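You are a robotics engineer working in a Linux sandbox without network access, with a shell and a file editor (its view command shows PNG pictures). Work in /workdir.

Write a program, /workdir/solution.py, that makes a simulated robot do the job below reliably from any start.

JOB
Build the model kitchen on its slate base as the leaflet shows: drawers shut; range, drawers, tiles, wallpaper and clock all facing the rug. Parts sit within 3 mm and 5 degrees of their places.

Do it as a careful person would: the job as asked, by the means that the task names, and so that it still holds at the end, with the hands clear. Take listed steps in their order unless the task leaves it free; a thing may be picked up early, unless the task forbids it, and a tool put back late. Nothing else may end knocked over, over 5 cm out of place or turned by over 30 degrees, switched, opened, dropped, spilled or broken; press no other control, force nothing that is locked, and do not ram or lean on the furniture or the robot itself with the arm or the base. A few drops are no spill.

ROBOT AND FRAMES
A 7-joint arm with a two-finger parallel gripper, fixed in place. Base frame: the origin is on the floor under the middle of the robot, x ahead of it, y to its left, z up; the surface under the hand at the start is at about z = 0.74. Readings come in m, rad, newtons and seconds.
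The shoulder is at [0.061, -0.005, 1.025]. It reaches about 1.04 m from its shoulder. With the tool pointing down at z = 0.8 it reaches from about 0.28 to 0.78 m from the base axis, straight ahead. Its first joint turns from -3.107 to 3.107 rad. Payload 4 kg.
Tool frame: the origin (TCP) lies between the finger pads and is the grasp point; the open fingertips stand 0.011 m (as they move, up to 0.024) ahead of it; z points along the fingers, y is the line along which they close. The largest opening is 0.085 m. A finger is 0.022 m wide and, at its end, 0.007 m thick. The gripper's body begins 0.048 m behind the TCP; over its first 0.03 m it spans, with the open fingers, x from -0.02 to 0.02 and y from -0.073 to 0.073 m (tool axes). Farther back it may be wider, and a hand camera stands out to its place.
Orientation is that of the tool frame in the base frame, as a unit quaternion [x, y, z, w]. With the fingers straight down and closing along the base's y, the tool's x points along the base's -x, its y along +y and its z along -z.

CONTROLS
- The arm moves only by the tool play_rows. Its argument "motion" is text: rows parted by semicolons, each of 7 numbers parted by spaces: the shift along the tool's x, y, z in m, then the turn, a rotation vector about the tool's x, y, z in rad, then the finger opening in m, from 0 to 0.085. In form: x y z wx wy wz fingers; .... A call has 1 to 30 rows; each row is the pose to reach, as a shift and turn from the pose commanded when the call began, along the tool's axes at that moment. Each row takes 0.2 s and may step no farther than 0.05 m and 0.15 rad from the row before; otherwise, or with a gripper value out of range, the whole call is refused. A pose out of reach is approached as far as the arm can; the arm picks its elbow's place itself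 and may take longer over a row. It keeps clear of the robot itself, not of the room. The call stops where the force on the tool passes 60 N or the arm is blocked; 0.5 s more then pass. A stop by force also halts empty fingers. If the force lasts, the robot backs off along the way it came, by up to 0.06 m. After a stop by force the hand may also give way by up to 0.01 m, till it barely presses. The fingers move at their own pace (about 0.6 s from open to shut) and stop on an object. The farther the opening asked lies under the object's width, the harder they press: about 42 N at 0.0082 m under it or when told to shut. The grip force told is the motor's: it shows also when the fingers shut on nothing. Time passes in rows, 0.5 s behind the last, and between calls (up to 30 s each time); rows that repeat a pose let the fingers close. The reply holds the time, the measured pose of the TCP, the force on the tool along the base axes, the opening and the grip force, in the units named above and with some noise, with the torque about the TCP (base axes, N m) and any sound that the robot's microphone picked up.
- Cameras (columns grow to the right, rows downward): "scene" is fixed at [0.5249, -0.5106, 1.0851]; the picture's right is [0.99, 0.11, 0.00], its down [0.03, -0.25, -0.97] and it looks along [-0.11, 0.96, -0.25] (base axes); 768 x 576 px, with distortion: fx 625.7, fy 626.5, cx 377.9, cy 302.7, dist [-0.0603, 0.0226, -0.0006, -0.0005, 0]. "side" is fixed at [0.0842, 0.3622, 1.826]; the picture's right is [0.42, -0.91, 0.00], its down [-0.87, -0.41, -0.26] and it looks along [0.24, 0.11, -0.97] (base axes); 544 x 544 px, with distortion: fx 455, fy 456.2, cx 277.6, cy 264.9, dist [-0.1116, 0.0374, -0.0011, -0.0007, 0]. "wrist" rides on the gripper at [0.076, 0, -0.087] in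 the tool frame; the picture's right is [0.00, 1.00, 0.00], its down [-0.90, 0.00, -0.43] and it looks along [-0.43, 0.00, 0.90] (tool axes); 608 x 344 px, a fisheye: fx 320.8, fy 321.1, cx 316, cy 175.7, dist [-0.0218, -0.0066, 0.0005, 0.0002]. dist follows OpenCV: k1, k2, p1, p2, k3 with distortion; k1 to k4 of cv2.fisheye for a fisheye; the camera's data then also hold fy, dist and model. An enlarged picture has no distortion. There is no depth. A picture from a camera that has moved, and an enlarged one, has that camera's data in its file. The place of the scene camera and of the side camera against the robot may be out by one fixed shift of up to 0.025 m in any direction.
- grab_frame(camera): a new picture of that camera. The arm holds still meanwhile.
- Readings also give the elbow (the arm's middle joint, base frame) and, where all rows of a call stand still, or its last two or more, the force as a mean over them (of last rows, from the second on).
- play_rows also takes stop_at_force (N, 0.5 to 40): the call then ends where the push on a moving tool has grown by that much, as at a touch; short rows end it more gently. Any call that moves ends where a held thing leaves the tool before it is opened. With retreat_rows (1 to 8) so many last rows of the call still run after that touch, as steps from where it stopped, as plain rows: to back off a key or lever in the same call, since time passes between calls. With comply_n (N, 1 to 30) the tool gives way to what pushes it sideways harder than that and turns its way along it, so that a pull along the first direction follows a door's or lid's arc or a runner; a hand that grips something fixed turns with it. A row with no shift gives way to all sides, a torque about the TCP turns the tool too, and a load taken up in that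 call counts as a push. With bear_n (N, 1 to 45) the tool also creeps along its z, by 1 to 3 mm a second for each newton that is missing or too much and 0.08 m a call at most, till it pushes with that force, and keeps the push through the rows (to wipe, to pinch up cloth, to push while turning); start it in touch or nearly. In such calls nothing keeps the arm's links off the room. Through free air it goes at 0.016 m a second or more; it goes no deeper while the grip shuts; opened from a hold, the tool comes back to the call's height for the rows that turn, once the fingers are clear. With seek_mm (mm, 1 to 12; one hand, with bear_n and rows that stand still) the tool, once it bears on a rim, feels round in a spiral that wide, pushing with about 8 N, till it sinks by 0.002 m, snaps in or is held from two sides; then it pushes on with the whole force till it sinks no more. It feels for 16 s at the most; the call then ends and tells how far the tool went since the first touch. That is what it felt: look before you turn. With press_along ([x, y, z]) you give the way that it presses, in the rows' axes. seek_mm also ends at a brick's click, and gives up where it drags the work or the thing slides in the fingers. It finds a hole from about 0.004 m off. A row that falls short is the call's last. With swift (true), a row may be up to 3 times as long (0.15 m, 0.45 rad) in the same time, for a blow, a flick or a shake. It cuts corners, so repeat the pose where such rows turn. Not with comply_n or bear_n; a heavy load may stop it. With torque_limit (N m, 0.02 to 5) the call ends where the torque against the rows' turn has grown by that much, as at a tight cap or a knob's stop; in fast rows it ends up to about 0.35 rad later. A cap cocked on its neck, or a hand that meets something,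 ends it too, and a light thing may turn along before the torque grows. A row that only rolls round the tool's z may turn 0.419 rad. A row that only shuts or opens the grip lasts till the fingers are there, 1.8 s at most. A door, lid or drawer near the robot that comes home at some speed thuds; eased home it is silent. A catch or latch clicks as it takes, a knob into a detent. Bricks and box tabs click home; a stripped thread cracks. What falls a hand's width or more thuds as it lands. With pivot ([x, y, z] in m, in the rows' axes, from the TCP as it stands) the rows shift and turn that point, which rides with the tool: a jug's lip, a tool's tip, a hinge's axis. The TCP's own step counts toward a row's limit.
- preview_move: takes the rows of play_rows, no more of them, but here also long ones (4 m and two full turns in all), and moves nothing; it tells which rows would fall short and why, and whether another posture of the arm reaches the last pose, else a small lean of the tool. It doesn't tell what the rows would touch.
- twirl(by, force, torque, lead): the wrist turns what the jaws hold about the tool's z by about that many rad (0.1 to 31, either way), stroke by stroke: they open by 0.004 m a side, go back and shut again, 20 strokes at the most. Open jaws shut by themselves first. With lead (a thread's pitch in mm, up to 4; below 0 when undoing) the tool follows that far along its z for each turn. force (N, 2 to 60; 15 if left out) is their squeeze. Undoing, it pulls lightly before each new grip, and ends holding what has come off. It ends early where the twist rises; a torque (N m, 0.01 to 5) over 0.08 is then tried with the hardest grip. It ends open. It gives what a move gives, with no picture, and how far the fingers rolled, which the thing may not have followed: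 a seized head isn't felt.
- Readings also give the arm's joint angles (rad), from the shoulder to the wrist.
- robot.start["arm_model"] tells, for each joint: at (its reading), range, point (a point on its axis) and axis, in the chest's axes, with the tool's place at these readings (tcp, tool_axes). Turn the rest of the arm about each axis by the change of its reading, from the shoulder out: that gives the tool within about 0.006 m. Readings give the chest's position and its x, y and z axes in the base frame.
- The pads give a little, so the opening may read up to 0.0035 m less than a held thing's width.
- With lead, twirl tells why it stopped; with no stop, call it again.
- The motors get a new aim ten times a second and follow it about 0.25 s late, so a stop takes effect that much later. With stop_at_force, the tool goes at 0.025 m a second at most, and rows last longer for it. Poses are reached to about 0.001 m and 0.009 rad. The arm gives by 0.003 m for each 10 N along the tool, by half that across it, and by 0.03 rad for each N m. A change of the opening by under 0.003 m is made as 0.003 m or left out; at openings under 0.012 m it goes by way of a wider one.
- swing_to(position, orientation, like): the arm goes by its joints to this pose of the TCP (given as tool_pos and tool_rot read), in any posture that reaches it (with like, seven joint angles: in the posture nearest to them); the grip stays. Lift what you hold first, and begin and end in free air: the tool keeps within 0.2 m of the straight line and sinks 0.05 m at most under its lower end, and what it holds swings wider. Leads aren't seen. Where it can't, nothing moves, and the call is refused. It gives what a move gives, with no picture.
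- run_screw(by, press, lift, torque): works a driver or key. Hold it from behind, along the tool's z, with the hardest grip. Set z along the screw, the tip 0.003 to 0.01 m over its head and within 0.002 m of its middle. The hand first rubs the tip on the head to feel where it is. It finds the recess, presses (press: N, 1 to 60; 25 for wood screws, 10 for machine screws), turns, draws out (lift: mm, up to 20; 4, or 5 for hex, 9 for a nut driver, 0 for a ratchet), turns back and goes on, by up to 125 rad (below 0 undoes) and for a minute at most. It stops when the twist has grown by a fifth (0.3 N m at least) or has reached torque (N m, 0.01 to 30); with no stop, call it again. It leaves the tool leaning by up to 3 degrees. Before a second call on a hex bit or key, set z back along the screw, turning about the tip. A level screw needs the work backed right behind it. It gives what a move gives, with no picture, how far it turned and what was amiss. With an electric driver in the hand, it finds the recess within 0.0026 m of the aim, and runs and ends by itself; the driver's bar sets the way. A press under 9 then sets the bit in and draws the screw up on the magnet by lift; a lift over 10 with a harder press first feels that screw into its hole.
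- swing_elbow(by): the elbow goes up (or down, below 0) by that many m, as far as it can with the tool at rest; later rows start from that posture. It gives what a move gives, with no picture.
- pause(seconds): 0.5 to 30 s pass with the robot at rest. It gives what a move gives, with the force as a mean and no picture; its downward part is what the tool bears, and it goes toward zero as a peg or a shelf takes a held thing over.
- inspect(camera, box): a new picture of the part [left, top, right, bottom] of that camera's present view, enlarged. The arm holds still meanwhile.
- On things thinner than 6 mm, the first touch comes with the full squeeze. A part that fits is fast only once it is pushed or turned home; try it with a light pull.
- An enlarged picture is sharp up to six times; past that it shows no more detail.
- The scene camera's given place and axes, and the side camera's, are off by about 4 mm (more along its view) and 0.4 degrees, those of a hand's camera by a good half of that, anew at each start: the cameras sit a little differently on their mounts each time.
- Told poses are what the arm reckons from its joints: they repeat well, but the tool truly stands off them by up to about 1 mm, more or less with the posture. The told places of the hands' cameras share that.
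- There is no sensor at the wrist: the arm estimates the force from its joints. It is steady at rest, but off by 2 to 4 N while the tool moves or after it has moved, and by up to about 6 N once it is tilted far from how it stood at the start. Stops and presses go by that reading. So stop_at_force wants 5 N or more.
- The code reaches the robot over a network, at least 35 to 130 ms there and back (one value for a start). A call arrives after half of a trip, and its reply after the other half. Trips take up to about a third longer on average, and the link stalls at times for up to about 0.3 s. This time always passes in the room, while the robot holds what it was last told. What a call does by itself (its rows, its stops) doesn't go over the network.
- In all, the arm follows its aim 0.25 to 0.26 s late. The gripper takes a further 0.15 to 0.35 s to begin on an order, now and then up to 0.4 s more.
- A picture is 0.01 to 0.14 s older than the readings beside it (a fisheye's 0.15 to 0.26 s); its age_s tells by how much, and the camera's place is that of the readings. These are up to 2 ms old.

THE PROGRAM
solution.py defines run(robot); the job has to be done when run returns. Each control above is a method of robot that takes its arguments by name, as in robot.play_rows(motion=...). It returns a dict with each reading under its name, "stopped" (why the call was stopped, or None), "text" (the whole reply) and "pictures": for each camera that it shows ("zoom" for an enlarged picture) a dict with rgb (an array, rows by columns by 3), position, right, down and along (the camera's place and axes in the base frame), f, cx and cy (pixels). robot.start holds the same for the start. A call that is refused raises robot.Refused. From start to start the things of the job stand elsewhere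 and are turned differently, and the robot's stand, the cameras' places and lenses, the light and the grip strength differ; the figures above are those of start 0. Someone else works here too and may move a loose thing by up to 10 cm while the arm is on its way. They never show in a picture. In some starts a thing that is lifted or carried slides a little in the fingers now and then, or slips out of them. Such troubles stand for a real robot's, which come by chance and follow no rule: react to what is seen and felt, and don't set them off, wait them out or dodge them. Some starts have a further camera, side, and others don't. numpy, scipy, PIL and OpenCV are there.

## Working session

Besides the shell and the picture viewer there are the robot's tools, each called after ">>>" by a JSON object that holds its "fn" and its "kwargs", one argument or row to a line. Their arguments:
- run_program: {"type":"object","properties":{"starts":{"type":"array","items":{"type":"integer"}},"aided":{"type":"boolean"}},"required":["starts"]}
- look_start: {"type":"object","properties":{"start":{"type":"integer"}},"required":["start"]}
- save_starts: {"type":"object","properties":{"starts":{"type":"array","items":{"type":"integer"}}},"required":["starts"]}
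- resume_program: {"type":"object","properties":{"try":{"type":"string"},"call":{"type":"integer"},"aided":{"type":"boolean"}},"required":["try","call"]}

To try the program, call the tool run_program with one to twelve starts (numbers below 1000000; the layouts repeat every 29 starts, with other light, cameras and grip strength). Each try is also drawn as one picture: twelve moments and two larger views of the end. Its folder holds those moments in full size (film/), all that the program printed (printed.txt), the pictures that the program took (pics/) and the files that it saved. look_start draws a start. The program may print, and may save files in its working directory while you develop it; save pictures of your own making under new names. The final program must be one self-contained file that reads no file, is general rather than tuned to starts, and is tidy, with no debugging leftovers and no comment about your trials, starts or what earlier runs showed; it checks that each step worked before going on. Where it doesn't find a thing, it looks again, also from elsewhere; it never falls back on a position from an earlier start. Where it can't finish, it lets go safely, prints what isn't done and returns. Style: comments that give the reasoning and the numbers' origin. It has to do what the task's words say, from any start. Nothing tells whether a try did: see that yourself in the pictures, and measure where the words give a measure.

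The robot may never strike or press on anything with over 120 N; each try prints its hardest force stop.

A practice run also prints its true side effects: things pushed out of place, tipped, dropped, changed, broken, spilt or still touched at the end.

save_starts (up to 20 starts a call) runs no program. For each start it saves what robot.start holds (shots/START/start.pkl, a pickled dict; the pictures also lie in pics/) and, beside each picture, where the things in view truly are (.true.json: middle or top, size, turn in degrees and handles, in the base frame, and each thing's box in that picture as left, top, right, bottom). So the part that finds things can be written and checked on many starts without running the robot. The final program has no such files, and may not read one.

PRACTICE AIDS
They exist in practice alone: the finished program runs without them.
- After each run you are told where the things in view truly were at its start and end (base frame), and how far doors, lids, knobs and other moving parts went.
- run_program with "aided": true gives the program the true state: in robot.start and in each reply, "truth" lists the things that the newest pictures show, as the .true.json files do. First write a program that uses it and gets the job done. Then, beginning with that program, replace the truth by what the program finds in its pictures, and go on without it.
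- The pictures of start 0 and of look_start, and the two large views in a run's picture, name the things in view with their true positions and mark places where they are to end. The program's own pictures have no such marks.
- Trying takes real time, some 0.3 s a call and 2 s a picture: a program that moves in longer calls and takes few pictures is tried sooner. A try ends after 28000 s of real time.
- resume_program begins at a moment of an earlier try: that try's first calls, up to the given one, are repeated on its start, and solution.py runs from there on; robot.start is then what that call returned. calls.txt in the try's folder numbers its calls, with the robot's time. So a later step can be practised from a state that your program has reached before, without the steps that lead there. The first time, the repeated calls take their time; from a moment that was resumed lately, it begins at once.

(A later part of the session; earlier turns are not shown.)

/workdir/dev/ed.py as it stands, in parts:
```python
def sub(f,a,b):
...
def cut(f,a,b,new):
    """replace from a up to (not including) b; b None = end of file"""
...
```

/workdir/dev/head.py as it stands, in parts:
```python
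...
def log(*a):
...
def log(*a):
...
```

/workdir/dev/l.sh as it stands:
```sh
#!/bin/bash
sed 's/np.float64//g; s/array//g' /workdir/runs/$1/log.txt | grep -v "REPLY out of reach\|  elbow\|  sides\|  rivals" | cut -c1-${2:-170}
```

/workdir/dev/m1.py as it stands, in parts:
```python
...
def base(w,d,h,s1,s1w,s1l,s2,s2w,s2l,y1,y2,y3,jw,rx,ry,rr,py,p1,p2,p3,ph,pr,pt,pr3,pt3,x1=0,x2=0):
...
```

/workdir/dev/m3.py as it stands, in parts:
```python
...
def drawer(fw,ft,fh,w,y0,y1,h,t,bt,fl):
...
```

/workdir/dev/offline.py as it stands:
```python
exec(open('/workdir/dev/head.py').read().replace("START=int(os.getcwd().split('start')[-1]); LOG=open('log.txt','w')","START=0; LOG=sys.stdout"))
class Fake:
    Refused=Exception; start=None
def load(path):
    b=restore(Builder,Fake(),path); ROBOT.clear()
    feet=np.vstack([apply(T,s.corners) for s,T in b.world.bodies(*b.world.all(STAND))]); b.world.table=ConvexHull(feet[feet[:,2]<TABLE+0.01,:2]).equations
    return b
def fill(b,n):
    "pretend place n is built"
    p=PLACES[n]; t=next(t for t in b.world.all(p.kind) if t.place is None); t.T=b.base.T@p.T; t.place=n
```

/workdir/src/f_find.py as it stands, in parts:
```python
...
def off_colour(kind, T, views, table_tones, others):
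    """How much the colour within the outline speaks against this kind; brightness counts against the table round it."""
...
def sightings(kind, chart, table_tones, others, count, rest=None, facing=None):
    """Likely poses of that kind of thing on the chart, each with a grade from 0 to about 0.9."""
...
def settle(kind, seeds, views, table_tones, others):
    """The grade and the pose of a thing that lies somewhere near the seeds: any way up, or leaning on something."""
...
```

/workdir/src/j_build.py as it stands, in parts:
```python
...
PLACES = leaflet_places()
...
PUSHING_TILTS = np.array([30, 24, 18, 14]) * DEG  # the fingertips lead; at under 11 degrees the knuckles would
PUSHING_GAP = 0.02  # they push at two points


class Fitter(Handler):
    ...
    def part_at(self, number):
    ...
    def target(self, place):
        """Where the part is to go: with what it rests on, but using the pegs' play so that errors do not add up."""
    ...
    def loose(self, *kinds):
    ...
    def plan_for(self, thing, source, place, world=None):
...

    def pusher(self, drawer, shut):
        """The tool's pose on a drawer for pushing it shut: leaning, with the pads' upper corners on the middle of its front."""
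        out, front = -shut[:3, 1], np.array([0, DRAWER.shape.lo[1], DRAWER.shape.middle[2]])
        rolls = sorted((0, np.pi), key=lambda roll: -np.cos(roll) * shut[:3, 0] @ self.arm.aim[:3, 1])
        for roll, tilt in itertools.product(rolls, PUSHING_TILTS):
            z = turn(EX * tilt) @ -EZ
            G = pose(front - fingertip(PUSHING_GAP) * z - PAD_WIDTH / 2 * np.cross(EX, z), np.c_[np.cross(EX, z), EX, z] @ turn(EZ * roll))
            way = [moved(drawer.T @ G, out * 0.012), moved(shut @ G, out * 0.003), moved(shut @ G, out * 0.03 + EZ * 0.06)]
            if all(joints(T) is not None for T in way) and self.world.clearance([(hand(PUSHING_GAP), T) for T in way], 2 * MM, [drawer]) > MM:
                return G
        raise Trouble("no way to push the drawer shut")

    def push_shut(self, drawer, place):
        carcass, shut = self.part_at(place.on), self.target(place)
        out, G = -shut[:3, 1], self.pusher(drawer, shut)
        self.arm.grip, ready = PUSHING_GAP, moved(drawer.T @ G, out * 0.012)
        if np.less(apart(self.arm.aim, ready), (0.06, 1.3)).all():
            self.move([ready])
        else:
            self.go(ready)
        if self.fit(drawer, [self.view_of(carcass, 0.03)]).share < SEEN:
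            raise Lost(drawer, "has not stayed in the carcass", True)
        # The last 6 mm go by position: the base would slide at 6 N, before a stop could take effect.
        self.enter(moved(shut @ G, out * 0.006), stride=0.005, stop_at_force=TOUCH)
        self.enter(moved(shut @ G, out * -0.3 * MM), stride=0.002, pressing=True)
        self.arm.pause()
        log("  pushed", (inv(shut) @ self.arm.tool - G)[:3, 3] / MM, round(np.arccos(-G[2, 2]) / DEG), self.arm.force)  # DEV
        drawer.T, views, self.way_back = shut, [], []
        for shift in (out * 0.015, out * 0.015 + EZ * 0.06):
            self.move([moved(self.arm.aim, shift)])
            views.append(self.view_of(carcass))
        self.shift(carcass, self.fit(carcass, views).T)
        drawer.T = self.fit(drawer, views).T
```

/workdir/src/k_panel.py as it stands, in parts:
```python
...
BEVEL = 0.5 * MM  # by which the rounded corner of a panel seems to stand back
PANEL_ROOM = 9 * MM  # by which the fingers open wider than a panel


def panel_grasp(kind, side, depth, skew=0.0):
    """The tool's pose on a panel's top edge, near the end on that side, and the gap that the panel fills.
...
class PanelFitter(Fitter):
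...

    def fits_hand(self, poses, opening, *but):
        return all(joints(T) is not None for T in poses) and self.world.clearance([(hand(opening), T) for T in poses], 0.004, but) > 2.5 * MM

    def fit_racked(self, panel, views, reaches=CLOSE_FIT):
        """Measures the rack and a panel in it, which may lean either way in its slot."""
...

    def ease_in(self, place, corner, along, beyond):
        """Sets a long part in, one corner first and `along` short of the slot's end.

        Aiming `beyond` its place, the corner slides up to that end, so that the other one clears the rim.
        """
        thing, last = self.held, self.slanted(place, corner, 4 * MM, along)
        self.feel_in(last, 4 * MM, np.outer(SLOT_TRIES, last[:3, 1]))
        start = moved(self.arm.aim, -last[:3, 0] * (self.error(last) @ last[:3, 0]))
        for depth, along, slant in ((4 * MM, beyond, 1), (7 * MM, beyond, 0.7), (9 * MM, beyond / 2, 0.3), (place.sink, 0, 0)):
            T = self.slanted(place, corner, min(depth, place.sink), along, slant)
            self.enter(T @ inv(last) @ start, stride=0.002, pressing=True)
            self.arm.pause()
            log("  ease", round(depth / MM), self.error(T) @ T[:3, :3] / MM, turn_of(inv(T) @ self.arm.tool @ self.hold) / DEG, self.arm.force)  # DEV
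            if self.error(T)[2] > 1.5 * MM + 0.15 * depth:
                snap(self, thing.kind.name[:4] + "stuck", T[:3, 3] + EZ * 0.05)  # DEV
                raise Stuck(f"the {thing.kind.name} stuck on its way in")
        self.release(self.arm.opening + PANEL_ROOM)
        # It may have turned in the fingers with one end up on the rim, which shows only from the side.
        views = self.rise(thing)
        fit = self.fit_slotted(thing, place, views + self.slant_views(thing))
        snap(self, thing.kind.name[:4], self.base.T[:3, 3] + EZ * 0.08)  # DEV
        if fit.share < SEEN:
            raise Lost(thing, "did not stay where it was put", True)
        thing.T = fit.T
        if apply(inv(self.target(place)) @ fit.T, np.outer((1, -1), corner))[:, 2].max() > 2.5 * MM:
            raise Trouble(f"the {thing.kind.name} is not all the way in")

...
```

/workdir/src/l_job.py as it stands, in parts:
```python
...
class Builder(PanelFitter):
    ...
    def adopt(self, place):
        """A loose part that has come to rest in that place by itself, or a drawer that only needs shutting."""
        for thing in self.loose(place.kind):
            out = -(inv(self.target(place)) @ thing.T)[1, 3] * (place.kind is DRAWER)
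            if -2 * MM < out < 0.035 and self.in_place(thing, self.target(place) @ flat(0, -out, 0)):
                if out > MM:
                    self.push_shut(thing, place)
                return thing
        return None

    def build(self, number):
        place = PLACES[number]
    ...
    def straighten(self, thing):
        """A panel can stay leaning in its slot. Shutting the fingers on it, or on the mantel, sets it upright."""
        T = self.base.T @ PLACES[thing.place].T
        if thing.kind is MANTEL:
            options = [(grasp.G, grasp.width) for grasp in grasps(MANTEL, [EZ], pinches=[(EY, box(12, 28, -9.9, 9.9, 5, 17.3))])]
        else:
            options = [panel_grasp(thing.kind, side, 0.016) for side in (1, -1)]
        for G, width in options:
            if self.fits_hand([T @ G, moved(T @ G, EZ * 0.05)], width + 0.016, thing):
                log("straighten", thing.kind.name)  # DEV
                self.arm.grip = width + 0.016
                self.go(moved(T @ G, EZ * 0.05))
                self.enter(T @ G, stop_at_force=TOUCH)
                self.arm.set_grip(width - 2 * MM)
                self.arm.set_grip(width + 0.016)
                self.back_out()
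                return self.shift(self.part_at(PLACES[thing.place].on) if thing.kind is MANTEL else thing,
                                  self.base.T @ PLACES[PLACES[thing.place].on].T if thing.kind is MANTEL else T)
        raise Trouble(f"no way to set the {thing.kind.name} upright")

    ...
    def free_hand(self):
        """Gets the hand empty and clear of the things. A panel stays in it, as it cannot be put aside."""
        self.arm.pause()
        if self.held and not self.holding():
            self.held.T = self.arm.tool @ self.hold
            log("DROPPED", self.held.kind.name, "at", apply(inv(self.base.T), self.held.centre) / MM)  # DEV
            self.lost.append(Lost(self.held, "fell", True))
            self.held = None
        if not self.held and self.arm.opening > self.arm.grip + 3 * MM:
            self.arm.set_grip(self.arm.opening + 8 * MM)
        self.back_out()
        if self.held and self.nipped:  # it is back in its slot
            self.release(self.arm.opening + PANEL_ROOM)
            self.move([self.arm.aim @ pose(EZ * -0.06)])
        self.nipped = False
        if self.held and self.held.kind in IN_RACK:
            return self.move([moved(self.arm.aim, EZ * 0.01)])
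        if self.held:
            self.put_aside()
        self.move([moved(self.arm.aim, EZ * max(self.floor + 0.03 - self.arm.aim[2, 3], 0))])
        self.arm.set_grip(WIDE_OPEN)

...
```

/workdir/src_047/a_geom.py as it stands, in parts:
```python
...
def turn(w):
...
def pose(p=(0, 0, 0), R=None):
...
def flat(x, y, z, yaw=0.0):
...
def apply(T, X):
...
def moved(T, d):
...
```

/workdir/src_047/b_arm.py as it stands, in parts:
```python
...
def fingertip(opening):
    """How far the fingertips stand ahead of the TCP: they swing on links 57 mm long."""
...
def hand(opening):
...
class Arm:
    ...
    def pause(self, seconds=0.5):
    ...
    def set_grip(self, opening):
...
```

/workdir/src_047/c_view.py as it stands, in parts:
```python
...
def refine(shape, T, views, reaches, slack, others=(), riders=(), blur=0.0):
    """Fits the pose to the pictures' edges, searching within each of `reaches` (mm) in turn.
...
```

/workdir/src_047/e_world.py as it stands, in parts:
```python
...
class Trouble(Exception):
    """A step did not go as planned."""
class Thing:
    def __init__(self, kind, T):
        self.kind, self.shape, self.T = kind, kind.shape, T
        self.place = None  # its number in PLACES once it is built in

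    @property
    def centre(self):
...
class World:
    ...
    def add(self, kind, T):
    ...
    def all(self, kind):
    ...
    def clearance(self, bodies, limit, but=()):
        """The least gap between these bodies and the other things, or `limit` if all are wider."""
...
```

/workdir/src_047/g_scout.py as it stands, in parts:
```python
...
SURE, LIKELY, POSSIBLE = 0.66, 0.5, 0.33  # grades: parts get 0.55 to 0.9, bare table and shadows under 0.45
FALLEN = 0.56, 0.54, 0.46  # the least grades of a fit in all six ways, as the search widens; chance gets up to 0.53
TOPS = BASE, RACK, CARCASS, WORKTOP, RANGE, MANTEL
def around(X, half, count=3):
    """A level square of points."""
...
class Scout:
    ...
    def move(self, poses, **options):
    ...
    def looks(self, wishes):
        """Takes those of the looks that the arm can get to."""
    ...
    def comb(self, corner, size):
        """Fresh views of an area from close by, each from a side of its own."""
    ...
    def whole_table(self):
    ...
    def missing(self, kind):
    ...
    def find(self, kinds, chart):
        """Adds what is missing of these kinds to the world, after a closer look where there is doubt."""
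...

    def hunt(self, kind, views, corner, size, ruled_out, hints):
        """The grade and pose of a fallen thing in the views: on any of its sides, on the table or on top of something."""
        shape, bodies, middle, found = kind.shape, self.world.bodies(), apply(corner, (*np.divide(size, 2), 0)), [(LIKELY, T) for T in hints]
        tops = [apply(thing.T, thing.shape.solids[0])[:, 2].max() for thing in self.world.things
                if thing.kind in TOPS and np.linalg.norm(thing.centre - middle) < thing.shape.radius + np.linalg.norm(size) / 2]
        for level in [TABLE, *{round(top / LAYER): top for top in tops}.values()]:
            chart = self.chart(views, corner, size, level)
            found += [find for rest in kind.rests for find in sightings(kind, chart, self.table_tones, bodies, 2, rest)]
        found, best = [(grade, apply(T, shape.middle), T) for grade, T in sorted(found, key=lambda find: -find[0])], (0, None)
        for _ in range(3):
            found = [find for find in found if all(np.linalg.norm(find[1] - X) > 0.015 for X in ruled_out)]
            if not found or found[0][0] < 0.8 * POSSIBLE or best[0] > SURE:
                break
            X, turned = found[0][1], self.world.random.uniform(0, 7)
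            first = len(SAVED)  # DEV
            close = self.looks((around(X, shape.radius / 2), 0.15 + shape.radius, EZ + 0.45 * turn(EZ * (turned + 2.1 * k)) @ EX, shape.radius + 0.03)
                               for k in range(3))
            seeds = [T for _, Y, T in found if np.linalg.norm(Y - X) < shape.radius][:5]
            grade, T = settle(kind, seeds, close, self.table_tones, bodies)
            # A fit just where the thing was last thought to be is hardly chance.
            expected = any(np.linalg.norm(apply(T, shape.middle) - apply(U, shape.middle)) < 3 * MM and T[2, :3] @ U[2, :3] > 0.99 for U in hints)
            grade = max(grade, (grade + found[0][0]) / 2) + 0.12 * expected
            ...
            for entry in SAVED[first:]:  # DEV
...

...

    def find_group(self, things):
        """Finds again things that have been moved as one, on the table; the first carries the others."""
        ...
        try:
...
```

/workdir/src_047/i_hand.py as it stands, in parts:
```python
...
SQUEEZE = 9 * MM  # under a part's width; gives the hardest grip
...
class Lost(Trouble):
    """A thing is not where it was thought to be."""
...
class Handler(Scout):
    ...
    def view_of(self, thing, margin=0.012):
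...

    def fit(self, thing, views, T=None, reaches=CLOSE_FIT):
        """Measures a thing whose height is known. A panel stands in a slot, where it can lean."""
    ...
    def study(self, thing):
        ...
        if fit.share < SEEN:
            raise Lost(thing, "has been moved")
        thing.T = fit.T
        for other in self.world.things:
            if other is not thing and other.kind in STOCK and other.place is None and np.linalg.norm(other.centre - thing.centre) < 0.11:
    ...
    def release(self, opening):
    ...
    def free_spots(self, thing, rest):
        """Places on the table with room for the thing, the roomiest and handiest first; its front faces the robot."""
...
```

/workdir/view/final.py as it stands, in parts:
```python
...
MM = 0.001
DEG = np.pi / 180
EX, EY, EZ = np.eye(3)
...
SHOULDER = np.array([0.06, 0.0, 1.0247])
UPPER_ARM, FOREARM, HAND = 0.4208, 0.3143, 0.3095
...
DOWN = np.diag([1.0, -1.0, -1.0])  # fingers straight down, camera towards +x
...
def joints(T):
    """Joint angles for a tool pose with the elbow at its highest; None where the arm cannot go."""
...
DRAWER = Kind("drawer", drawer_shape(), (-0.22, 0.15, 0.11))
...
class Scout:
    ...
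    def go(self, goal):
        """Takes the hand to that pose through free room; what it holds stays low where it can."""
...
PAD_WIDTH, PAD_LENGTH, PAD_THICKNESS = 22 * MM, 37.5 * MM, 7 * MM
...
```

```bash
cd /workdir; sed -i '/^KINDS=/d' dev/hb.py; (python3 dev/hb.py 047_18 047_16 046_6 > /tmp/h1.txt 2>&1 &  python3 dev/hb.py 046_5 045_6 045_13 044_8 044_11 045_3 046_7 > /tmp/h2.txt 2>&1; wait); cat /tmp/h1.txt /tmp/h2.txt | grep -v REPLY | sed 's/  */ /g' | cut -c1-100
```

```text
047_18 266 plant 0.62 0.48 -> 0.27 off 0.07 [ 30 14 124] [-0. -0.92 -0.39] 6s
047_18 269 plant 0.57 0.46 -> 0.35 off 0.07 [ 14 23 139] [ 0. -0.28 0.96] 6s
047_18 272 plant 0.57 0.52 -> 0.85 off 0.00 [-66 142 -12] [-0. -0.99 0.1 ] 5s
047_18 279 plant 0.66 0.48 -> 0.31 off 0.03 [ 7 12 93] [ 0. -0.99 0.1 ] 6s
047_18 282 plant 0.57 0.40 -> 0.40 off 0.04 [ 52 16 117] [ 0. -0.84 0.54] 6s
047_18 285 plant 0.50 0.37 -> 0.00 off 0.20 [-64 44 171] [-0. 0. 1.] 5s
047_18 310 plant 0.56 0.28 -> 0.00 off 0.05 [ 2 15 86] [-0. -1. -0.08] 6s
047_18 313 plant 0.54 0.42 -> 0.30 off 0.01 [-524 -72 17] [-0. 0. 1.] 5s
047_18 316 plant 0.53 0.49 -> 0.81 off 0.00 [-66 142 -12] [-0. -0.99 0.1 ] 5s
047_18 402 plant 0.78 0.85 -> 0.84 off 0.00 [-66 142 -12] [ 0. -0.99 0.1 ] 6s
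047_16 146 worktop 0.83 0.86 -> 0.86 off 0.00 [-235 -41 -18] [-0. 0. 1.] 13s
047_16 305 clock 0.50 0.48 -> 0.72 off 0.00 [342 88 -15] [ 0. -1. -0.04] 19s
047_16 308 clock 0.48 0.47 -> 0.71 off 0.00 [343 88 -15] [ 0. -1. -0.04] 20s
047_16 311 clock 0.35 0.43 -> 0.46 off 0.03 [414 54 -3] [ 0.11 -0.01 0.99] 20s
047_16 318 clock 0.43 0.36 -> 0.39 off 0.06 [464 243 -1] [-0.43 0.02 0.9 ] 19s
047_16 321 clock 0.31 0.29 -> 0.40 off 0.02 [410 -92 -1] [-0.29 0.18 0.94] 20s
047_16 324 clock 0.27 0.25 -> 0.35 off 0.06 [556 46 1] [-0.73 0.42 0.53] 20s
047_16 349 clock 0.65 0.52 -> 0.38 off 0.00 [ 95 39 136] [-0.53 0.02 -0.85] 20s
047_16 352 clock 0.64 0.51 -> 0.43 off 0.01 [ 64 34 134] [-0.08 -0.22 -0.97] 20s
047_16 355 clock 0.49 0.43 -> 0.43 off 0.00 [-92 41 142] [-0.53 -0.06 -0.85] 20s
047_16 372 clock 0.50 0.46 -> 0.45 off 0.00 [ 87 32 142] [-0.92 0.24 0.3 ] 19s
047_16 375 clock 0.50 0.47 -> 0.47 off 0.00 [ 1 37 144] [0.43 0.12 0.9 ] 20s
046_6 189 worktop 0.78 0.80 -> 0.80 off 0.00 [-113 -114 -18] [-0. -0. 1.] 13s
046_6 242 range 0.58 0.47 -> 0.31 off 0.06 [-74 65 110] [-0.16 0.14 -0.98] 3s
046_6 245 range 0.57 0.49 -> 0.41 off 0.00 [-69 37 86] [-0.02 0.97 -0.26] 3s
046_6 248 range 0.56 0.74 -> 0.59 off 0.00 [ 1 14 38] [0. 0.04 1. ] 4s
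046_5 102 drawer 0.55 0.70 -> 0.70 off 0.00 [ 97 -22 13] [0. 0.22 0.98] 22s
046_5 116 drawer 0.53 0.55 -> 0.55 off 0.00 [-261 -85 -8] [0. 0.24 0.97] 22s
046_5 119 drawer 0.43 0.45 -> 0.55 off 0.00 [-261 -85 -8] [0.01 0.23 0.97] 22s
046_5 122 drawer 0.39 0.41 -> 0.44 off 0.00 [-99 -75 32] [-0.67 0.71 -0.22] 22s
046_5 134 drawer 0.50 0.47 -> 0.44 off 0.01 [-42 -82 13] [-0.03 -1. -0.02] 22s
046_5 137 drawer 0.48 0.46 -> 0.45 off 0.00 [-45 -79 26] [-0.49 -0.87 -0.11] 23s
046_5 140 drawer 0.47 0.41 -> 0.45 off 0.05 [-92 14 62] [ 0.03 -0.01 -1. ] 22s
046_5 153 carcass 0.50 0.38 -> 0.28 off 0.15 [84 10 47] [-0. 0.11 0.99] 25s
046_5 156 carcass 0.40 0.31 -> 0.23 off 0.00 [ 75 107 32] [-1. 0.07 -0.05] 25s
046_5 159 carcass 0.40 0.34 -> 0.35 off 0.00 [-86 12 84] [ 0.38 0.18 -0.91] 24s
046_5 171 carcass 0.42 0.37 -> 0.24 off 0.01 [ -9 108 30] [-0.13 -0.21 -0.97] 24s
046_5 174 carcass 0.39 0.33 -> 0.14 off 0.13 [ -8 116 34] [ 0.1 0.21 -0.97] 24s
045_6 154 worktop 0.67 0.65 -> 0.64 off 0.00 [-98 18 76] [0. 0.17 0.99] 14s
045_6 157 worktop 0.60 0.53 -> 0.50 off 0.00 [-8 65 26] [ 0.02 -1. -0.03] 13s
045_6 160 worktop 0.58 0.51 -> 0.49 off 0.00 [-16 51 28] [-0.97 -0. -0.24] 13s
045_6 213 range 0.61 0.55 -> 0.61 off 0.00 [-1 15 38] [-0.01 0.03 1. ] 4s
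045_6 216 range 0.52 0.50 -> 0.61 off 0.00 [-2 24 49] [ 0. 0.99 -0.11] 4s
045_6 219 range 0.50 0.38 -> 0.32 off 0.06 [-71 63 114] [-0.17 0.14 -0.98] 3s
045_6 308 mantel 0.50 0.52 -> 0.68 off 0.00 [ 0 44 118] [-0. -0. 1.] 5s
045_6 311 mantel 0.48 0.33 -> 0.32 off 0.13 [-48 -23 78] [0. 0.99 0.17] 4s
045_6 314 mantel 0.37 0.29 -> 0.40 off 0.08 [ 20 23 103] [-0.12 0.1 0.99] 5s
045_6 325 mantel 0.35 0.25 -> 0.30 off 0.03 [-18 57 103] [0.99 0.12 0.04] 4s
045_6 328 mantel 0.35 0.27 -> 0.39 off 0.14 [-9 76 11] [-0.01 0.13 -0.99] 4s
045_6 331 mantel 0.34 0.26 -> 0.32 off 0.13 [ 17 -19 82] [0. 0.14 0.99] 5s
045_13 39 carcass 0.84 0.49 -> 0.18 off 0.14 [-375 -66 27] [-0.59 0.26 -0.77] 21s
045_13 42 carcass 0.43 0.28 -> 0.18 off 0.14 [-336 62 85] [ 0.88 0.13 -0.45] 22s
045_13 54 carcass 0.75 0.74 -> 0.75 off 0.00 [-409 -19 14] [-0. -0. 1.] 22s
045_13 83 carcass 0.59 0.67 -> 0.68 off 0.00 [92 3 34] [-0.98 0.22 0.03] 23s
045_13 146 drawer 0.68 0.68 -> 0.69 off 0.00 [245 -22 -13] [ 0. -0. 1.] 21s
044_8 185 range 0.78 0.52 -> 0.67 off 0.00 [-295 -101 16] [ 0. -0. 1.] 2s
044_8 188 range 0.50 0.59 -> 0.76 off 0.00 [-295 -101 16] [-0. 0. 1.] 2s
044_8 191 range 0.40 0.28 -> 0.33 off 0.10 [-297 -158 14] [-0. 0.2 -0.98] 2s
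044_11 70 drawer 0.81 0.80 -> 0.80 off 0.00 [-259 -13 -13] [ 0. -0. 1.] 21s
044_11 173 worktop 0.79 0.76 -> 0.76 off 0.00 [-218 -14 -18] [ 0. -0. 1.] 13s
044_11 215 range 0.77 0.50 -> 0.73 off 0.00 [-279 -121 16] [-0. 0. 1.] 2s
045_3 184 range 0.75 0.67 -> 0.82 off 0.00 [-239 65 16] [ 0. -0. 1.] 3s
046_7 86 drawer 0.62 0.81 -> 0.81 off 0.00 [160 -65 -1] [-0.28 0.24 0.93] 22s
046_7 188 worktop 0.83 0.82 -> 0.82 off 0.00 [-303 -116 -18] [ 0. -0. 1.] 13s
```

```bash
cd /workdir; cat > /tmp/e3.py <<'E'
exec(open('/workdir/dev/ed.py').read())
sub('g_scout.py','FALLEN = 0.56, 0.54, 0.46  # the least grades of a fit in all six ways, as the search widens; chance gets up to 0.53',
 'FALLEN = 0.56, 0.53, 0.49  # the least grades of a fit in all six ways, as the search widens; chance gets 0.3 to 0.5')
cut('g_scout.py','    def hunt(self','    def find_group(self','''    def hunt(self, thing, views, corner, size, ruled_out):
        """The grade and pose of a fallen thing in the views: on any of its sides, on the table or on something under where it was."""
        kind, shape, bodies, middle = thing.kind, thing.shape, self.world.bodies(), apply(corner, (*np.divide(size, 2), 0))
        tops = [apply(other.T, other.shape.solids[0])[:, 2].max() for other in self.world.things
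                if other.kind in TOPS and np.linalg.norm(other.centre - middle) < other.shape.radius + np.linalg.norm(size) / 2]
        found, best = [(LIKELY, thing.T)], (0, None)
        for level in [TABLE, *{round(top / LAYER): top for top in tops if top < thing.centre[2] + 0.01}.values()]:
            chart, busy = self.chart(views, corner, size, level), 0.06 * (level > TABLE)  # chance finds more among the model's edges
            found += [(grade - busy, T) for rest in kind.rests for grade, T in sightings(kind, chart, self.table_tones, bodies, 2, rest)]
        found = [(grade, apply(T, kind.core), T) for grade, T in sorted(found, key=lambda find: -find[0])]
        for _ in range(5):
            found = [find for find in found if all(np.linalg.norm(find[1] - X) > 0.012 for X in ruled_out)]
            if not found or found[0][0] < 0.8 * POSSIBLE or best[0] > SURE:
                break
            ruled_out.append(found[0][1])
            first = len(SAVED)  # DEV
            grade, T = self.verify(kind, [T for _, X, T in found if np.linalg.norm(X - ruled_out[-1]) < shape.radius][:5])
            # A fit just where the thing was last thought to be is hardly chance.
            grade += 0.1 * (np.linalg.norm(apply(T, shape.middle) - thing.centre) < 3 * MM and T[2, :3] @ thing.T[2, :3] > 0.99)
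            log(f"hunt#{first} {kind.name} {found[0][0]:.2f} -> {grade:.2f}", apply(inv(self.base.T) @ T, shape.middle) / MM, "up", T[2, :3])  # DEV
            for entry in SAVED[first:]:  # DEV
                entry["fits"] = [(kind.name, T)]  # DEV
            best = max(best, (grade, T), key=lambda entry: entry[0])
        return best

    def verify(self, kind, seeds):
        """Looks at a fallen thing from three sides; returns the grade and pose that suit it best."""
        shape, bodies, turned = kind.shape, self.world.bodies(), self.world.random.uniform(0, 7)

        def from_sides(T, sides):
            return self.looks((around(apply(T, kind.core), shape.radius / 2), 0.15 + shape.radius, EZ + 0.45 * turn(EZ * (turned + side)) @ EX,
                               shape.radius + 0.03) for side in sides)

        grade, T = settle(kind, seeds, from_sides(seeds[0], (0, 2.1, 4.2)), self.table_tones, bodies)
        # Among so many poses one fits fairly by chance, but it would not fit further pictures too.
        views = from_sides(T, (5.25, 3.15, 1.05)) if 0.42 < grade < SURE else []
        if views:
            log(f"  doubt {grade:.2f}")  # DEV
            fit = refine(shape, T, views, (2, 1.2, 0.8, 0.6), (MM,) * 3 + (0.03, 0.03, 0.03 * (kind.turns != ROUND)), bodies, blur=BLUR)
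            grade = fit.share - off_colour(kind, T, views, self.table_tones, bodies)
        return grade, T

    def find_again(self, thing, fallen):
        """Finds a part that has got away: round where it was last, farther off, then all over the table."""
        kind, X, ruled_out, best = thing.kind, thing.centre, [], (0, None)
        wanted = self.missing(kind) - 1
        halves = [0.06 + kind.shape.radius, 0.14 + kind.shape.radius][1 - fallen:]
        areas = [(pose((X[0] - half, X[1] - half, TABLE)), (2 * half, 2 * half)) for half in halves] + [self.whole_table()]
        for area, enough in zip(areas, FALLEN[-len(areas):]):
            views = self.comb(*area)
            if not fallen and kind in STOCK:
                self.find([kind], self.chart(views, *area))
            if self.missing(kind) > wanted:
                best = max(best, self.hunt(thing, views, *area, ruled_out), key=lambda entry: entry[0])
                if best[0] > enough:
                    self.world.add(kind, best[1])
            if self.missing(kind) <= wanted:
                self.world.all(kind)[-1].doubtful = True
                return
        raise Trouble(f"the {kind.name} is nowhere to be seen")

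''')
sub('e_world.py','''        self.place = None  # its number in PLACES once it is built in
''','''        self.place = None  # its number in PLACES once it is built in
        self.doubtful = False  # found again after it got away, and not yet studied
''')
sub('i_hand.py','''            raise Lost(thing, "has been moved")
        thing.T = fit.T
        for other in''','''            raise Lost(thing, "has been moved", thing.doubtful)
        thing.T, thing.doubtful = fit.T, False
        for other in''')
sub('l_job.py','''            options = [panel_grasp(thing.kind, side, 0.016) for side in (1, -1)]
''','''            options = [(moved(G, EX * -G[0, 3] * inward), width) for inward in (1, 0) for side in (1, -1)
                       for G, width in [panel_grasp(thing.kind, side, 0.016)]]
''')
sub('l_job.py','''                self.arm.set_grip(width - 2 * MM)
                self.arm.set_grip(width + 0.016)
''','''                self.arm.set_grip(width - SQUEEZE)
                if thing.kind is WALL:  # lifted a little, its foot comes free of what it has stuck on
                    self.move([moved(self.arm.aim, EZ * z) for z in (0.004, -0.001)], stride=0.002, pressing=True)
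                    self.arm.pause()
                    log("  reseated", self.arm.force)  # DEV
                self.loosen(width, 0.016)
''')
sub('l_job.py','Shutting the fingers on it, or on the mantel, sets it upright','Gripping it, or the mantel on it, sets it upright')
sub('k_panel.py','''    def ease_in(self''','''    def loosen(self, width, room):
        """Opens the fingers in two steps: a panel that rocks after a finger is stopped by it before it can tip."""
        for opening in (width + 3.5 * MM, width + room):
            self.arm.set_grip(opening)
            self.arm.pause()

    def ease_in(self''')
sub('k_panel.py','''        self.release(self.arm.opening + PANEL_ROOM)
        # It may have turned''','''        self.release(self.width + 3.5 * MM)
        self.loosen(self.width, PANEL_ROOM)
        # It may have turned''')
E
python3 /tmp/e3.py; cat dev/sol_std.py; cat dev/sol_drop.py | head -40
```

```text
exec(open('/workdir/dev/head.py').read())
def run(robot):
    b=Builder(Counted(robot)); ROBOT.append(b)
    try:
        b.take_stock(); compare(b); checkpoint(b,'stock'); del SAVED[:]
        b.build_all(); log('DONE')
    except Exception: log(traceback.format_exc())
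    try: b.let_go()
    except Exception: log(traceback.format_exc())
    log('CPU',round(time.process_time())); dump(b)
exec(open('/workdir/dev/head.py').read())
RND=np.random.default_rng(START)
class Dropper(Builder):
    armed=False; done=set()
    def take(self,thing,plan):
        super().take(thing,plan)
        self.armed=self.number not in self.done and self.number in self.which
    def go(self,goal,margin=LOW_MARGIN):
        if self.held and self.armed:
            self.armed=False; self.done.add(self.number)
            way=self.world.low_route(self.arm.aim,goal,self.load(),CARRY,margin)
            if way:
                k=int(len(way)*RND.uniform(0.45,1)); g=self.arm.grip
                for st in np.array_split(way[:k],1+k//9): self.move(st)
                self.arm.grip=self.arm.opening+5*MM; self.arm.follow(way[k:k+2]); self.arm.set_grip(g)
                raise Trouble('injected drop')
        super().go(goal,margin)
def run(robot):
    b=Dropper(Counted(robot)); ROBOT.append(b); b.which=WHICH
    try:
        b.take_stock(); compare(b); checkpoint(b,'stock'); del SAVED[:]
        for n in range(LAST):
            b.number=n
            try: b.complete(n); checkpoint(b,str(n))
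            except Trouble as t:
                log('GAVEUP',n,t); log(traceback.format_exc()[-600:])
                if n in (0,1,10,14,15): break
                b.recover(t)
    except Exception: log(traceback.format_exc())
    dump(b)
WHICH={0,3,6,8,9,11,12,13,15,16,17,18}; LAST=20
```

```bash
cd /workdir; cat > /tmp/e4.py <<'E'
exec(open('/workdir/dev/ed.py').read())
cut('k_panel.py','    def loosen(self','    def ease_in(self','')
sub('k_panel.py','''        self.release(self.width + 3.5 * MM)
        self.loosen(self.width, PANEL_ROOM)
''','''        self.release(self.width + SLACK_GRIP)
        self.arm.pause()
        self.arm.set_grip(self.width + PANEL_ROOM)
''')
sub('k_panel.py','''PANEL_ROOM = 9 * MM  # by which the fingers open wider than a panel
''','''PANEL_ROOM = 9 * MM  # by which the fingers open wider than a panel
SLACK_GRIP = 3.5 * MM  # the same at first, so that a panel that rocks after a finger is stopped before it tips
''')
sub('l_job.py','''                self.loosen(width, 0.016)
''','''                self.arm.set_grip(width + SLACK_GRIP)
                self.arm.pause()
                self.arm.set_grip(width + 0.016)
''')
E
python3 /tmp/e4.py; cat > /tmp/t.py <<'E'
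exec(open('/workdir/dev/offline.py').read())
SAVED.append({})
for f in sorted(glob.glob('/workdir/runs/04[4-7]_start*/cp_1.pkl')):
    b=load(f[14:]); out=[]
    for n in range(2,8):
        p=PLACES[n]; t=b.loose(DRAWER)[0]; plan=b.plan_for(t,b.free_spots(t,DRAWER.upright)[0],p) if 0 else None
        shut=b.target(p); t.T=shut@flat(0,-0.02,0); R=shut[:3,:3]@np.c_[EY,EX,-EZ]
        b.arm.aim=pose(t.T[:3,3],R)
        try: G=b.pusher(t,shut); out.append((round(np.arccos(-G[2,2])/DEG),int(G[0,1])))
        except Trouble: out.append(None)
        t.T=shut; t.place=n
    print(f[14:26],out)
E
python3 /tmp/t.py 2>&1 | grep -v REPLY | sort -u -k2 | head -20; free -m
```

```text
  File "/tmp/t.py", line 4, in <module>
  File "<string>", line 32, in restore
  File "<string>", line 5, in load
Traceback (most recent call last):
EOFError: Ran out of input
044_start11/ [(14, 1), (14, 1), (18, 1), (14, 1), (14, 1), (18, 1)]
045_start13/ [(14, 1), (14, 1), (18, 1), None, None, (14, 1)]
044_start0/c [(14, 1), (18, 1), (18, 1), (14, 1), (14, 1), (18, 1)]
044_start8/c [(14, 1), (18, 1), (18, 1), None, None, (14, 1)]
046_start12/ [None, (14, 1), (14, 1), None, (14, 1), (14, 1)]
045_start2/c [None, None, (14, 1), None, (14, 1), (14, 1)]
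046_start1/c [None, None, None, (14, 1), (14, 1), (18, 1)]
    b=load(f[14:]); out=[]
               total        used        free      shared  buff/cache   available
Mem:            3984         419        3099          13         743        3564
Swap:              0           0           0
```

```bash
cd /workdir; dev/l.sh 047_start10 220 | grep -B4 -A2 "STOP" | head -24; cat > /tmp/t.py <<'E'
exec(open('/workdir/dev/offline.py').read())
def raw(T):
    w = T[:3, 3] - HAND * T[:3, 2] - SHOULDER
    d = np.linalg.norm(w); q1 = np.arctan2(w[1], w[0])
    q4 = np.arccos((d * d - UPPER_ARM ** 2 - FOREARM ** 2) / (2 * UPPER_ARM * FOREARM))
    q2 = np.arccos(w[2] / d) - np.arctan2(FOREARM * np.sin(q4), UPPER_ARM + FOREARM * np.cos(q4))
    W = (turn(EZ * q1) @ turn(EY * (q2 + q4))).T @ T[:3, :3]
    q5, q6, q7 = -np.arctan2(W[1, 2], W[0, 2]), np.arccos(np.clip(W[2, 2], -1, 1)), -np.arctan2(-W[2, 1], W[2, 0])
    return np.array([np.hypot(w[0],w[1]),d,q2,q4,q5,q6,q7]).round(2)
for r in ('044_start11','046_start1','045_start2','047_start10'):
    b=load(r+'/cp_1.pkl')
    for n in (2,5):
        shut=b.target(PLACES[n]); front=np.array([0, DRAWER.shape.lo[1], DRAWER.shape.middle[2]])
        for tilt in (30,18):
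            z = turn(EX * tilt*DEG) @ -EZ
            G = pose(front - fingertip(PUSHING_GAP) * z - PAD_WIDTH / 2 * np.cross(EX, z), np.c_[np.cross(EX, z), EX, z])
            T=moved(shut@G,-shut[:3,1]*0.003)
            print(r,n,tilt,raw(T),raw(moved(T,-shut[:3,1]*0.03+EZ*0.06)),round(b.world.clearance([(hand(PUSHING_GAP),T)],0.003)/MM,1))
E
python3 /tmp/t.py 2>&1 | grep -v REPLY
```

```text
[777]   inside 0.009 [-0.3   0.48  0.05] [-0.51  0.41 -2.3 ]
[780]   fit#106 carcass 0.89 280 [ 0.08 -0.1   0.  ] -0.1 
[780]   inside 0.023 [ 0.21  0.01 -0.37] [-1.32  0.27 -2.54]
[784]   short None [0.   0.05] [-1.6 -0.8 -1.4]
[785] STOP [-0.6, 0.592, -0.401, 2.531, -0.194, -0.408, 0.51] None [-0.18  0.37  0.8   0.1  -0.51  0.18] ((0.0022311629040626156), (0.04920714688205771))
[785] TROUBLE the arm stopped (short of its aim)
[789] === 5 drawer
[790]   short None [0.03 0.02] [-0.6  0.1 -1.7]
[791] STOP [-0.733, 0.51, -0.559, 2.531, -0.363, -0.342, 0.672] None [-0.18  0.37  0.8   0.1  -0.51  0.18] ((0.028648958857748794), (0.022503705876935187))
[791] TROUBLE the arm stopped (short of its aim)
[795] === 5 drawer
[797]   short None [0.03 0.01] [-0.9  0.4 -1.4]
[798] STOP [-0.979, 0.635, -0.915, 2.534, -0.798, -0.483, 1.133] None [-0.18  0.37  0.8   0.1  -0.51  0.18] ((0.031143385143793022), (0.01039257988183674))
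[798] TROUBLE the arm stopped (short of its aim)
[802] UNFOLD [-1.016, 0.456, -0.904, 2.494, -0.948, -0.278, 1.248]
--
[917]   fit#112 carcass 0.88 2180 [0.27 0.2  0.  ] 0.0 
[917]   audit 1 carca 0.89 2180 [-0.13  0.15  0.12] [-0.2   0.03  0.03] best 0.89 [-0.13  0.15  0.13] [-0.2   0.04  0.03]
[917] === 5 drawer
[924]   short None [0.01 0.08] [-1.  -0.5 -1.2]
[926] STOP [-0.305, 0.51, 0.105, 2.529, -2.443, 0.44, -0.372] None [-0.18  0.37  0.8   0.09 -0.52 -2.96] ((0.013744958199041528), (0.08064149645176741))
[926] TROUBLE the arm stopped (short of its aim)
[929] === 5 drawer
[932]   short None [0.03 0.03] [-0.8 -1.4 -2. ]
044_start11 2 30 [ 0.37  0.38  0.67  2.1   2.23  0.2  -2.53] [ 0.35  0.36  0.48  2.16  1.52  0.17 -1.82] 3.0
044_start11 2 18 [ 0.43  0.44  0.67  1.89  0.29  0.3  -0.55] [ 0.41  0.43  0.5   1.94  0.23  0.41 -0.49] 3.0
044_start11 5 30 [ 0.36  0.37  0.65  2.14 -2.6   0.19  2.78] [ 0.33  0.35  0.46  2.2  -1.83  0.11  2.02] 3.0
044_start11 5 18 [ 0.42  0.43  0.65  1.92 -0.2   0.26  0.36] [ 0.4   0.42  0.48  1.97 -0.15  0.38  0.32] 3.0
046_start1 2 30 [ 0.26  0.26  0.58  2.47 -3.    0.43  3.12] [ 0.23  0.25  0.33  2.51 -2.83  0.23  2.96] 3.0
046_start1 2 18 [ 0.32  0.33  0.53  2.26 -0.59  0.05  0.69] [ 0.29  0.32  0.32  2.29 -0.15  0.22  0.25] 3.0
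046_start1 5 30 [ 0.34  0.34  0.63  2.21 -1.88  0.35  2.55] [ 0.32  0.33  0.44  2.24 -1.39  0.36  2.08] 3.0
046_start1 5 18 [ 0.39  0.4   0.61  2.03 -0.65  0.3   1.21] [ 0.37  0.39  0.44  2.06 -0.47  0.43  1.06] 3.0
045_start2 2 30 [ 0.32  0.32  0.61  2.29  2.74  0.3  -2.96] [ 0.29  0.3   0.4   2.34  2.27  0.17 -2.5 ] 3.0
045_start2 2 18 [ 0.38  0.38  0.59  2.08  0.36  0.17 -0.53] [ 0.35  0.37  0.41  2.12  0.21  0.31 -0.4 ] 3.0
045_start2 5 30 [ 0.33  0.33  0.63  2.24 -2.42  0.29  2.78] [ 0.3   0.32  0.42  2.29 -1.82  0.21  2.19] 3.0
045_start2 5 18 [ 0.39  0.4   0.61  2.04 -0.47  0.22  0.77] [ 0.36  0.38  0.43  2.08 -0.31  0.35  0.63] 3.0
047_start10 2 30 [ 0.27  0.27  0.59  2.43  2.53  0.42 -3.  ] [ 0.24  0.26  0.35  2.46  2.02  0.29 -2.51] 3.0
047_start10 2 18 [ 0.33  0.34  0.53  2.24  0.99  0.14 -1.37] [ 0.3   0.33  0.33  2.26  0.47  0.29 -0.87] 3.0
047_start10 5 30 [ 0.25  0.25  0.58  2.5  -2.84  0.47  3.11] [ 0.22  0.24  0.32  2.54 -2.51  0.26  2.8 ] 3.0
047_start10 5 18 [ 0.31  0.32  0.52  2.29 -1.21  0.07  1.42] [ 0.28  0.31  0.3   2.32 -0.34  0.23  0.56] 3.0
```

```bash
cd /workdir; cat > /tmp/e5.py <<'E'
exec(open('/workdir/dev/ed.py').read())
cut('j_build.py','    def pusher(self','        if self.fit(drawer, [self.view_of(carcass, 0.03)])','''    def pusher(self, drawer, shut):
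        """The tool's pose on a drawer for pushing it shut: leaning, with the pads' upper corners on the middle of its front."""
        out, roll = -shut[:3, 1], np.pi * (shut[:3, 0] @ self.arm.aim[:3, 1] < 0)
        for tilt in PUSHING_TILTS:
            z = turn(EX * tilt) @ -EZ
            G = pose(DRAWER_FRONT - fingertip(PUSHING_GAP) * z - PAD_WIDTH / 2 * np.cross(EX, z), np.c_[np.cross(EX, z), EX, z] @ turn(EZ * roll))
            way = [moved(drawer.T @ G, out * 0.012), moved(shut @ G, out * 0.003), moved(shut @ G, out * 0.03 + EZ * 0.06)]
            # Leaning brings the wrist towards the shoulder, and at 0.25 m from it the elbow is at its stop.
            if min(np.linalg.norm(apply(T, EZ * -HAND) - SHOULDER) for T in way) > 0.275:
                if self.world.clearance([(hand(PUSHING_GAP), T) for T in way], 2 * MM, [drawer]) > MM:
                    return G
        raise Trouble("no way to push the drawer shut")

    def push_shut(self, drawer, place):
        carcass, shut = self.part_at(place.on), self.target(place)
        self.arm.grip, out = PUSHING_GAP, -shut[:3, 1]
        if np.linalg.norm(self.arm.aim[:3, 3] - drawer.centre) > 0.08:  # the hand has not just let go of it
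            poses = [drawer.T @ pose(DRAWER_FRONT + (0, -0.03, 0.035), turn(EZ * way) @ DOWN) for way in (np.pi / 2, -np.pi / 2)]
            poses = [T for T in poses if self.fits_hand([T], PUSHING_GAP)]
            if not poses:
                raise Trouble("no way to push the drawer shut")
            self.go(poses[0])
        G = self.pusher(drawer, shut)
        self.move([moved(drawer.T @ G, out * 0.012)])
''')
sub('j_build.py','''PUSHING_GAP = 0.02  # they push at two points
''','''PUSHING_GAP = 0.02  # they push at two points
DRAWER_FRONT = np.array([0, DRAWER.shape.lo[1], DRAWER.shape.middle[2]])
''')
FH='''    def fits_hand(self, poses, opening, *but):
        return all(joints(T) is not None for T in poses) and self.world.clearance([(hand(opening), T) for T in poses], 0.004, but) > 2.5 * MM

'''
sub('k_panel.py',FH,'')
sub('i_hand.py','    def fit(self, thing, views, T=None',FH+'    def fit(self, thing, views, T=None')
E
python3 /tmp/e5.py; cat > /tmp/t.py <<'E'
exec(open('/workdir/dev/offline.py').read())
SAVED.append({})
for f in sorted(glob.glob('/workdir/runs/04[4-7]_start*/cp_1.pkl')):
    try: b=load(f[14:])
    except EOFError: continue
    out=[]
    for n in range(2,8):
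        p=PLACES[n]; t=b.loose(DRAWER)[0]
        shut=b.target(p); t.T=shut@flat(0,-0.02,0); R=shut[:3,:3]@np.c_[EY,EX,-EZ]
        b.arm.aim=pose(t.T[:3,3],R)
        ok=sum(b.fits_hand([t.T @ pose(DRAWER_FRONT + (0, -0.03, 0.035), turn(EZ * way) @ DOWN)],PUSHING_GAP) for way in (np.pi / 2, -np.pi / 2))
        try: G=b.pusher(t,shut); out.append((round(np.arccos(-G[2,2])/DEG),ok))
        except Trouble: out.append(None)
        t.T=shut; t.place=n
    print(f[14:26],out)
E
python3 /tmp/t.py 2>&1 | grep -v REPLY | sort -u -k2 | head -20; python3 dev/make.py /tmp/final.py; python3 -m pyflakes /tmp/final.py 2>&1 | head; cat solution.py | head -3
```

```text
                   ~~~~~~~~~~~~~~~^^^
  File "/tmp/t.py", line 8, in <module>
Traceback (most recent call last):
046_start1/c [(18, 1), (18, 1), (24, 1), (30, 2), (30, 2), (30, 2)]
045_start2/c [(30, 1), (30, 1), (30, 1), (30, 2), (30, 2), (30, 2)]
044_start0/c [(30, 2), (30, 2), (30, 2), (30, 1), (30, 1), (30, 1)]
IndexError: list index out of range
    p=PLACES[n]; t=b.loose(DRAWER)[0]
2844 lines
python3.13: No module named pyflakes
exec(open('/workdir/dev/head.py').read())
def run(robot):
    b=Builder(Counted(robot)); ROBOT.append(b)
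```

```bash
cd /workdir; cat > /tmp/e6.py <<'E'
exec(open('/workdir/dev/ed.py').read())
cut('j_build.py','''        self.arm.grip, out = PUSHING_GAP, -shut[:3, 1]
''','''        self.move([moved(drawer.T @ G, out * 0.012)])''','''        self.arm.grip, out, G = PUSHING_GAP, -shut[:3, 1], self.pusher(drawer, shut)
''')
sub('l_job.py','''                if out > MM:
                    self.push_shut(thing, place)
''','''                if out > MM:
                    poses = [thing.T @ pose(DRAWER_FRONT + (0, -0.03, 0.035), turn(EZ * way) @ DOWN) for way in (np.pi / 2, -np.pi / 2)]
                    self.arm.grip = PUSHING_GAP
                    self.go(max(poses, key=lambda T: self.fits_hand([T], PUSHING_GAP)))
                    self.push_shut(thing, place)
''')
E
python3 /tmp/e6.py; sed -i 's/p=PLACES\[n\]; t=b.loose(DRAWER)\[0\]/p=PLACES[n]; t=(b.loose(DRAWER)+b.world.all(DRAWER))[0]/' /tmp/t.py; python3 /tmp/t.py 2>&1 | grep -v REPLY | sort -u -k2 | head -20; sed -n '/def push_shut/,$p' src/j_build.py; timeout 500 python3 dev/t3.py 047_start6 2>&1 | tail -4 | cut -c1-300
```

```text
046_start1/c [(18, 1), (18, 1), (24, 1), (30, 2), (30, 2), (30, 2)]
047_start10/ [(24, 2), (24, 2), (24, 2), (18, 1), (18, 1), (18, 1)]
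045_start2/c [(30, 1), (30, 1), (30, 1), (30, 2), (30, 2), (30, 2)]
046_start7/c [(30, 2), (30, 2), (30, 2), (18, 1), (18, 1), (24, 1)]
047_start17/ [(30, 2), (30, 2), (30, 2), (18, 2), (24, 2), (24, 2)]
044_start0/c [(30, 2), (30, 2), (30, 2), (30, 1), (30, 1), (30, 1)]
    def push_shut(self, drawer, place):
        carcass, shut = self.part_at(place.on), self.target(place)
        self.arm.grip, out, G = PUSHING_GAP, -shut[:3, 1], self.pusher(drawer, shut)
        self.move([moved(drawer.T @ G, out * 0.012)])
        if self.fit(drawer, [self.view_of(carcass, 0.03)]).share < SEEN:
            raise Lost(drawer, "has not stayed in the carcass", True)
        # The last 6 mm go by position: the base would slide at 6 N, before a stop could take effect.
        self.enter(moved(shut @ G, out * 0.006), stride=0.005, stop_at_force=TOUCH)
        self.enter(moved(shut @ G, out * -0.3 * MM), stride=0.002, pressing=True)
        self.arm.pause()
        log("  pushed", (inv(shut) @ self.arm.tool - G)[:3, 3] / MM, round(np.arccos(-G[2, 2]) / DEG), self.arm.force)  # DEV
        drawer.T, views, self.way_back = shut, [], []
        for shift in (out * 0.015, out * 0.015 + EZ * 0.06):
            self.move([moved(self.arm.aim, shift)])
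            views.append(self.view_of(carcass))
        self.shift(carcass, self.fit(carcass, views).T)
        drawer.T = self.fit(drawer, views).T
047_start6
   time 56
```

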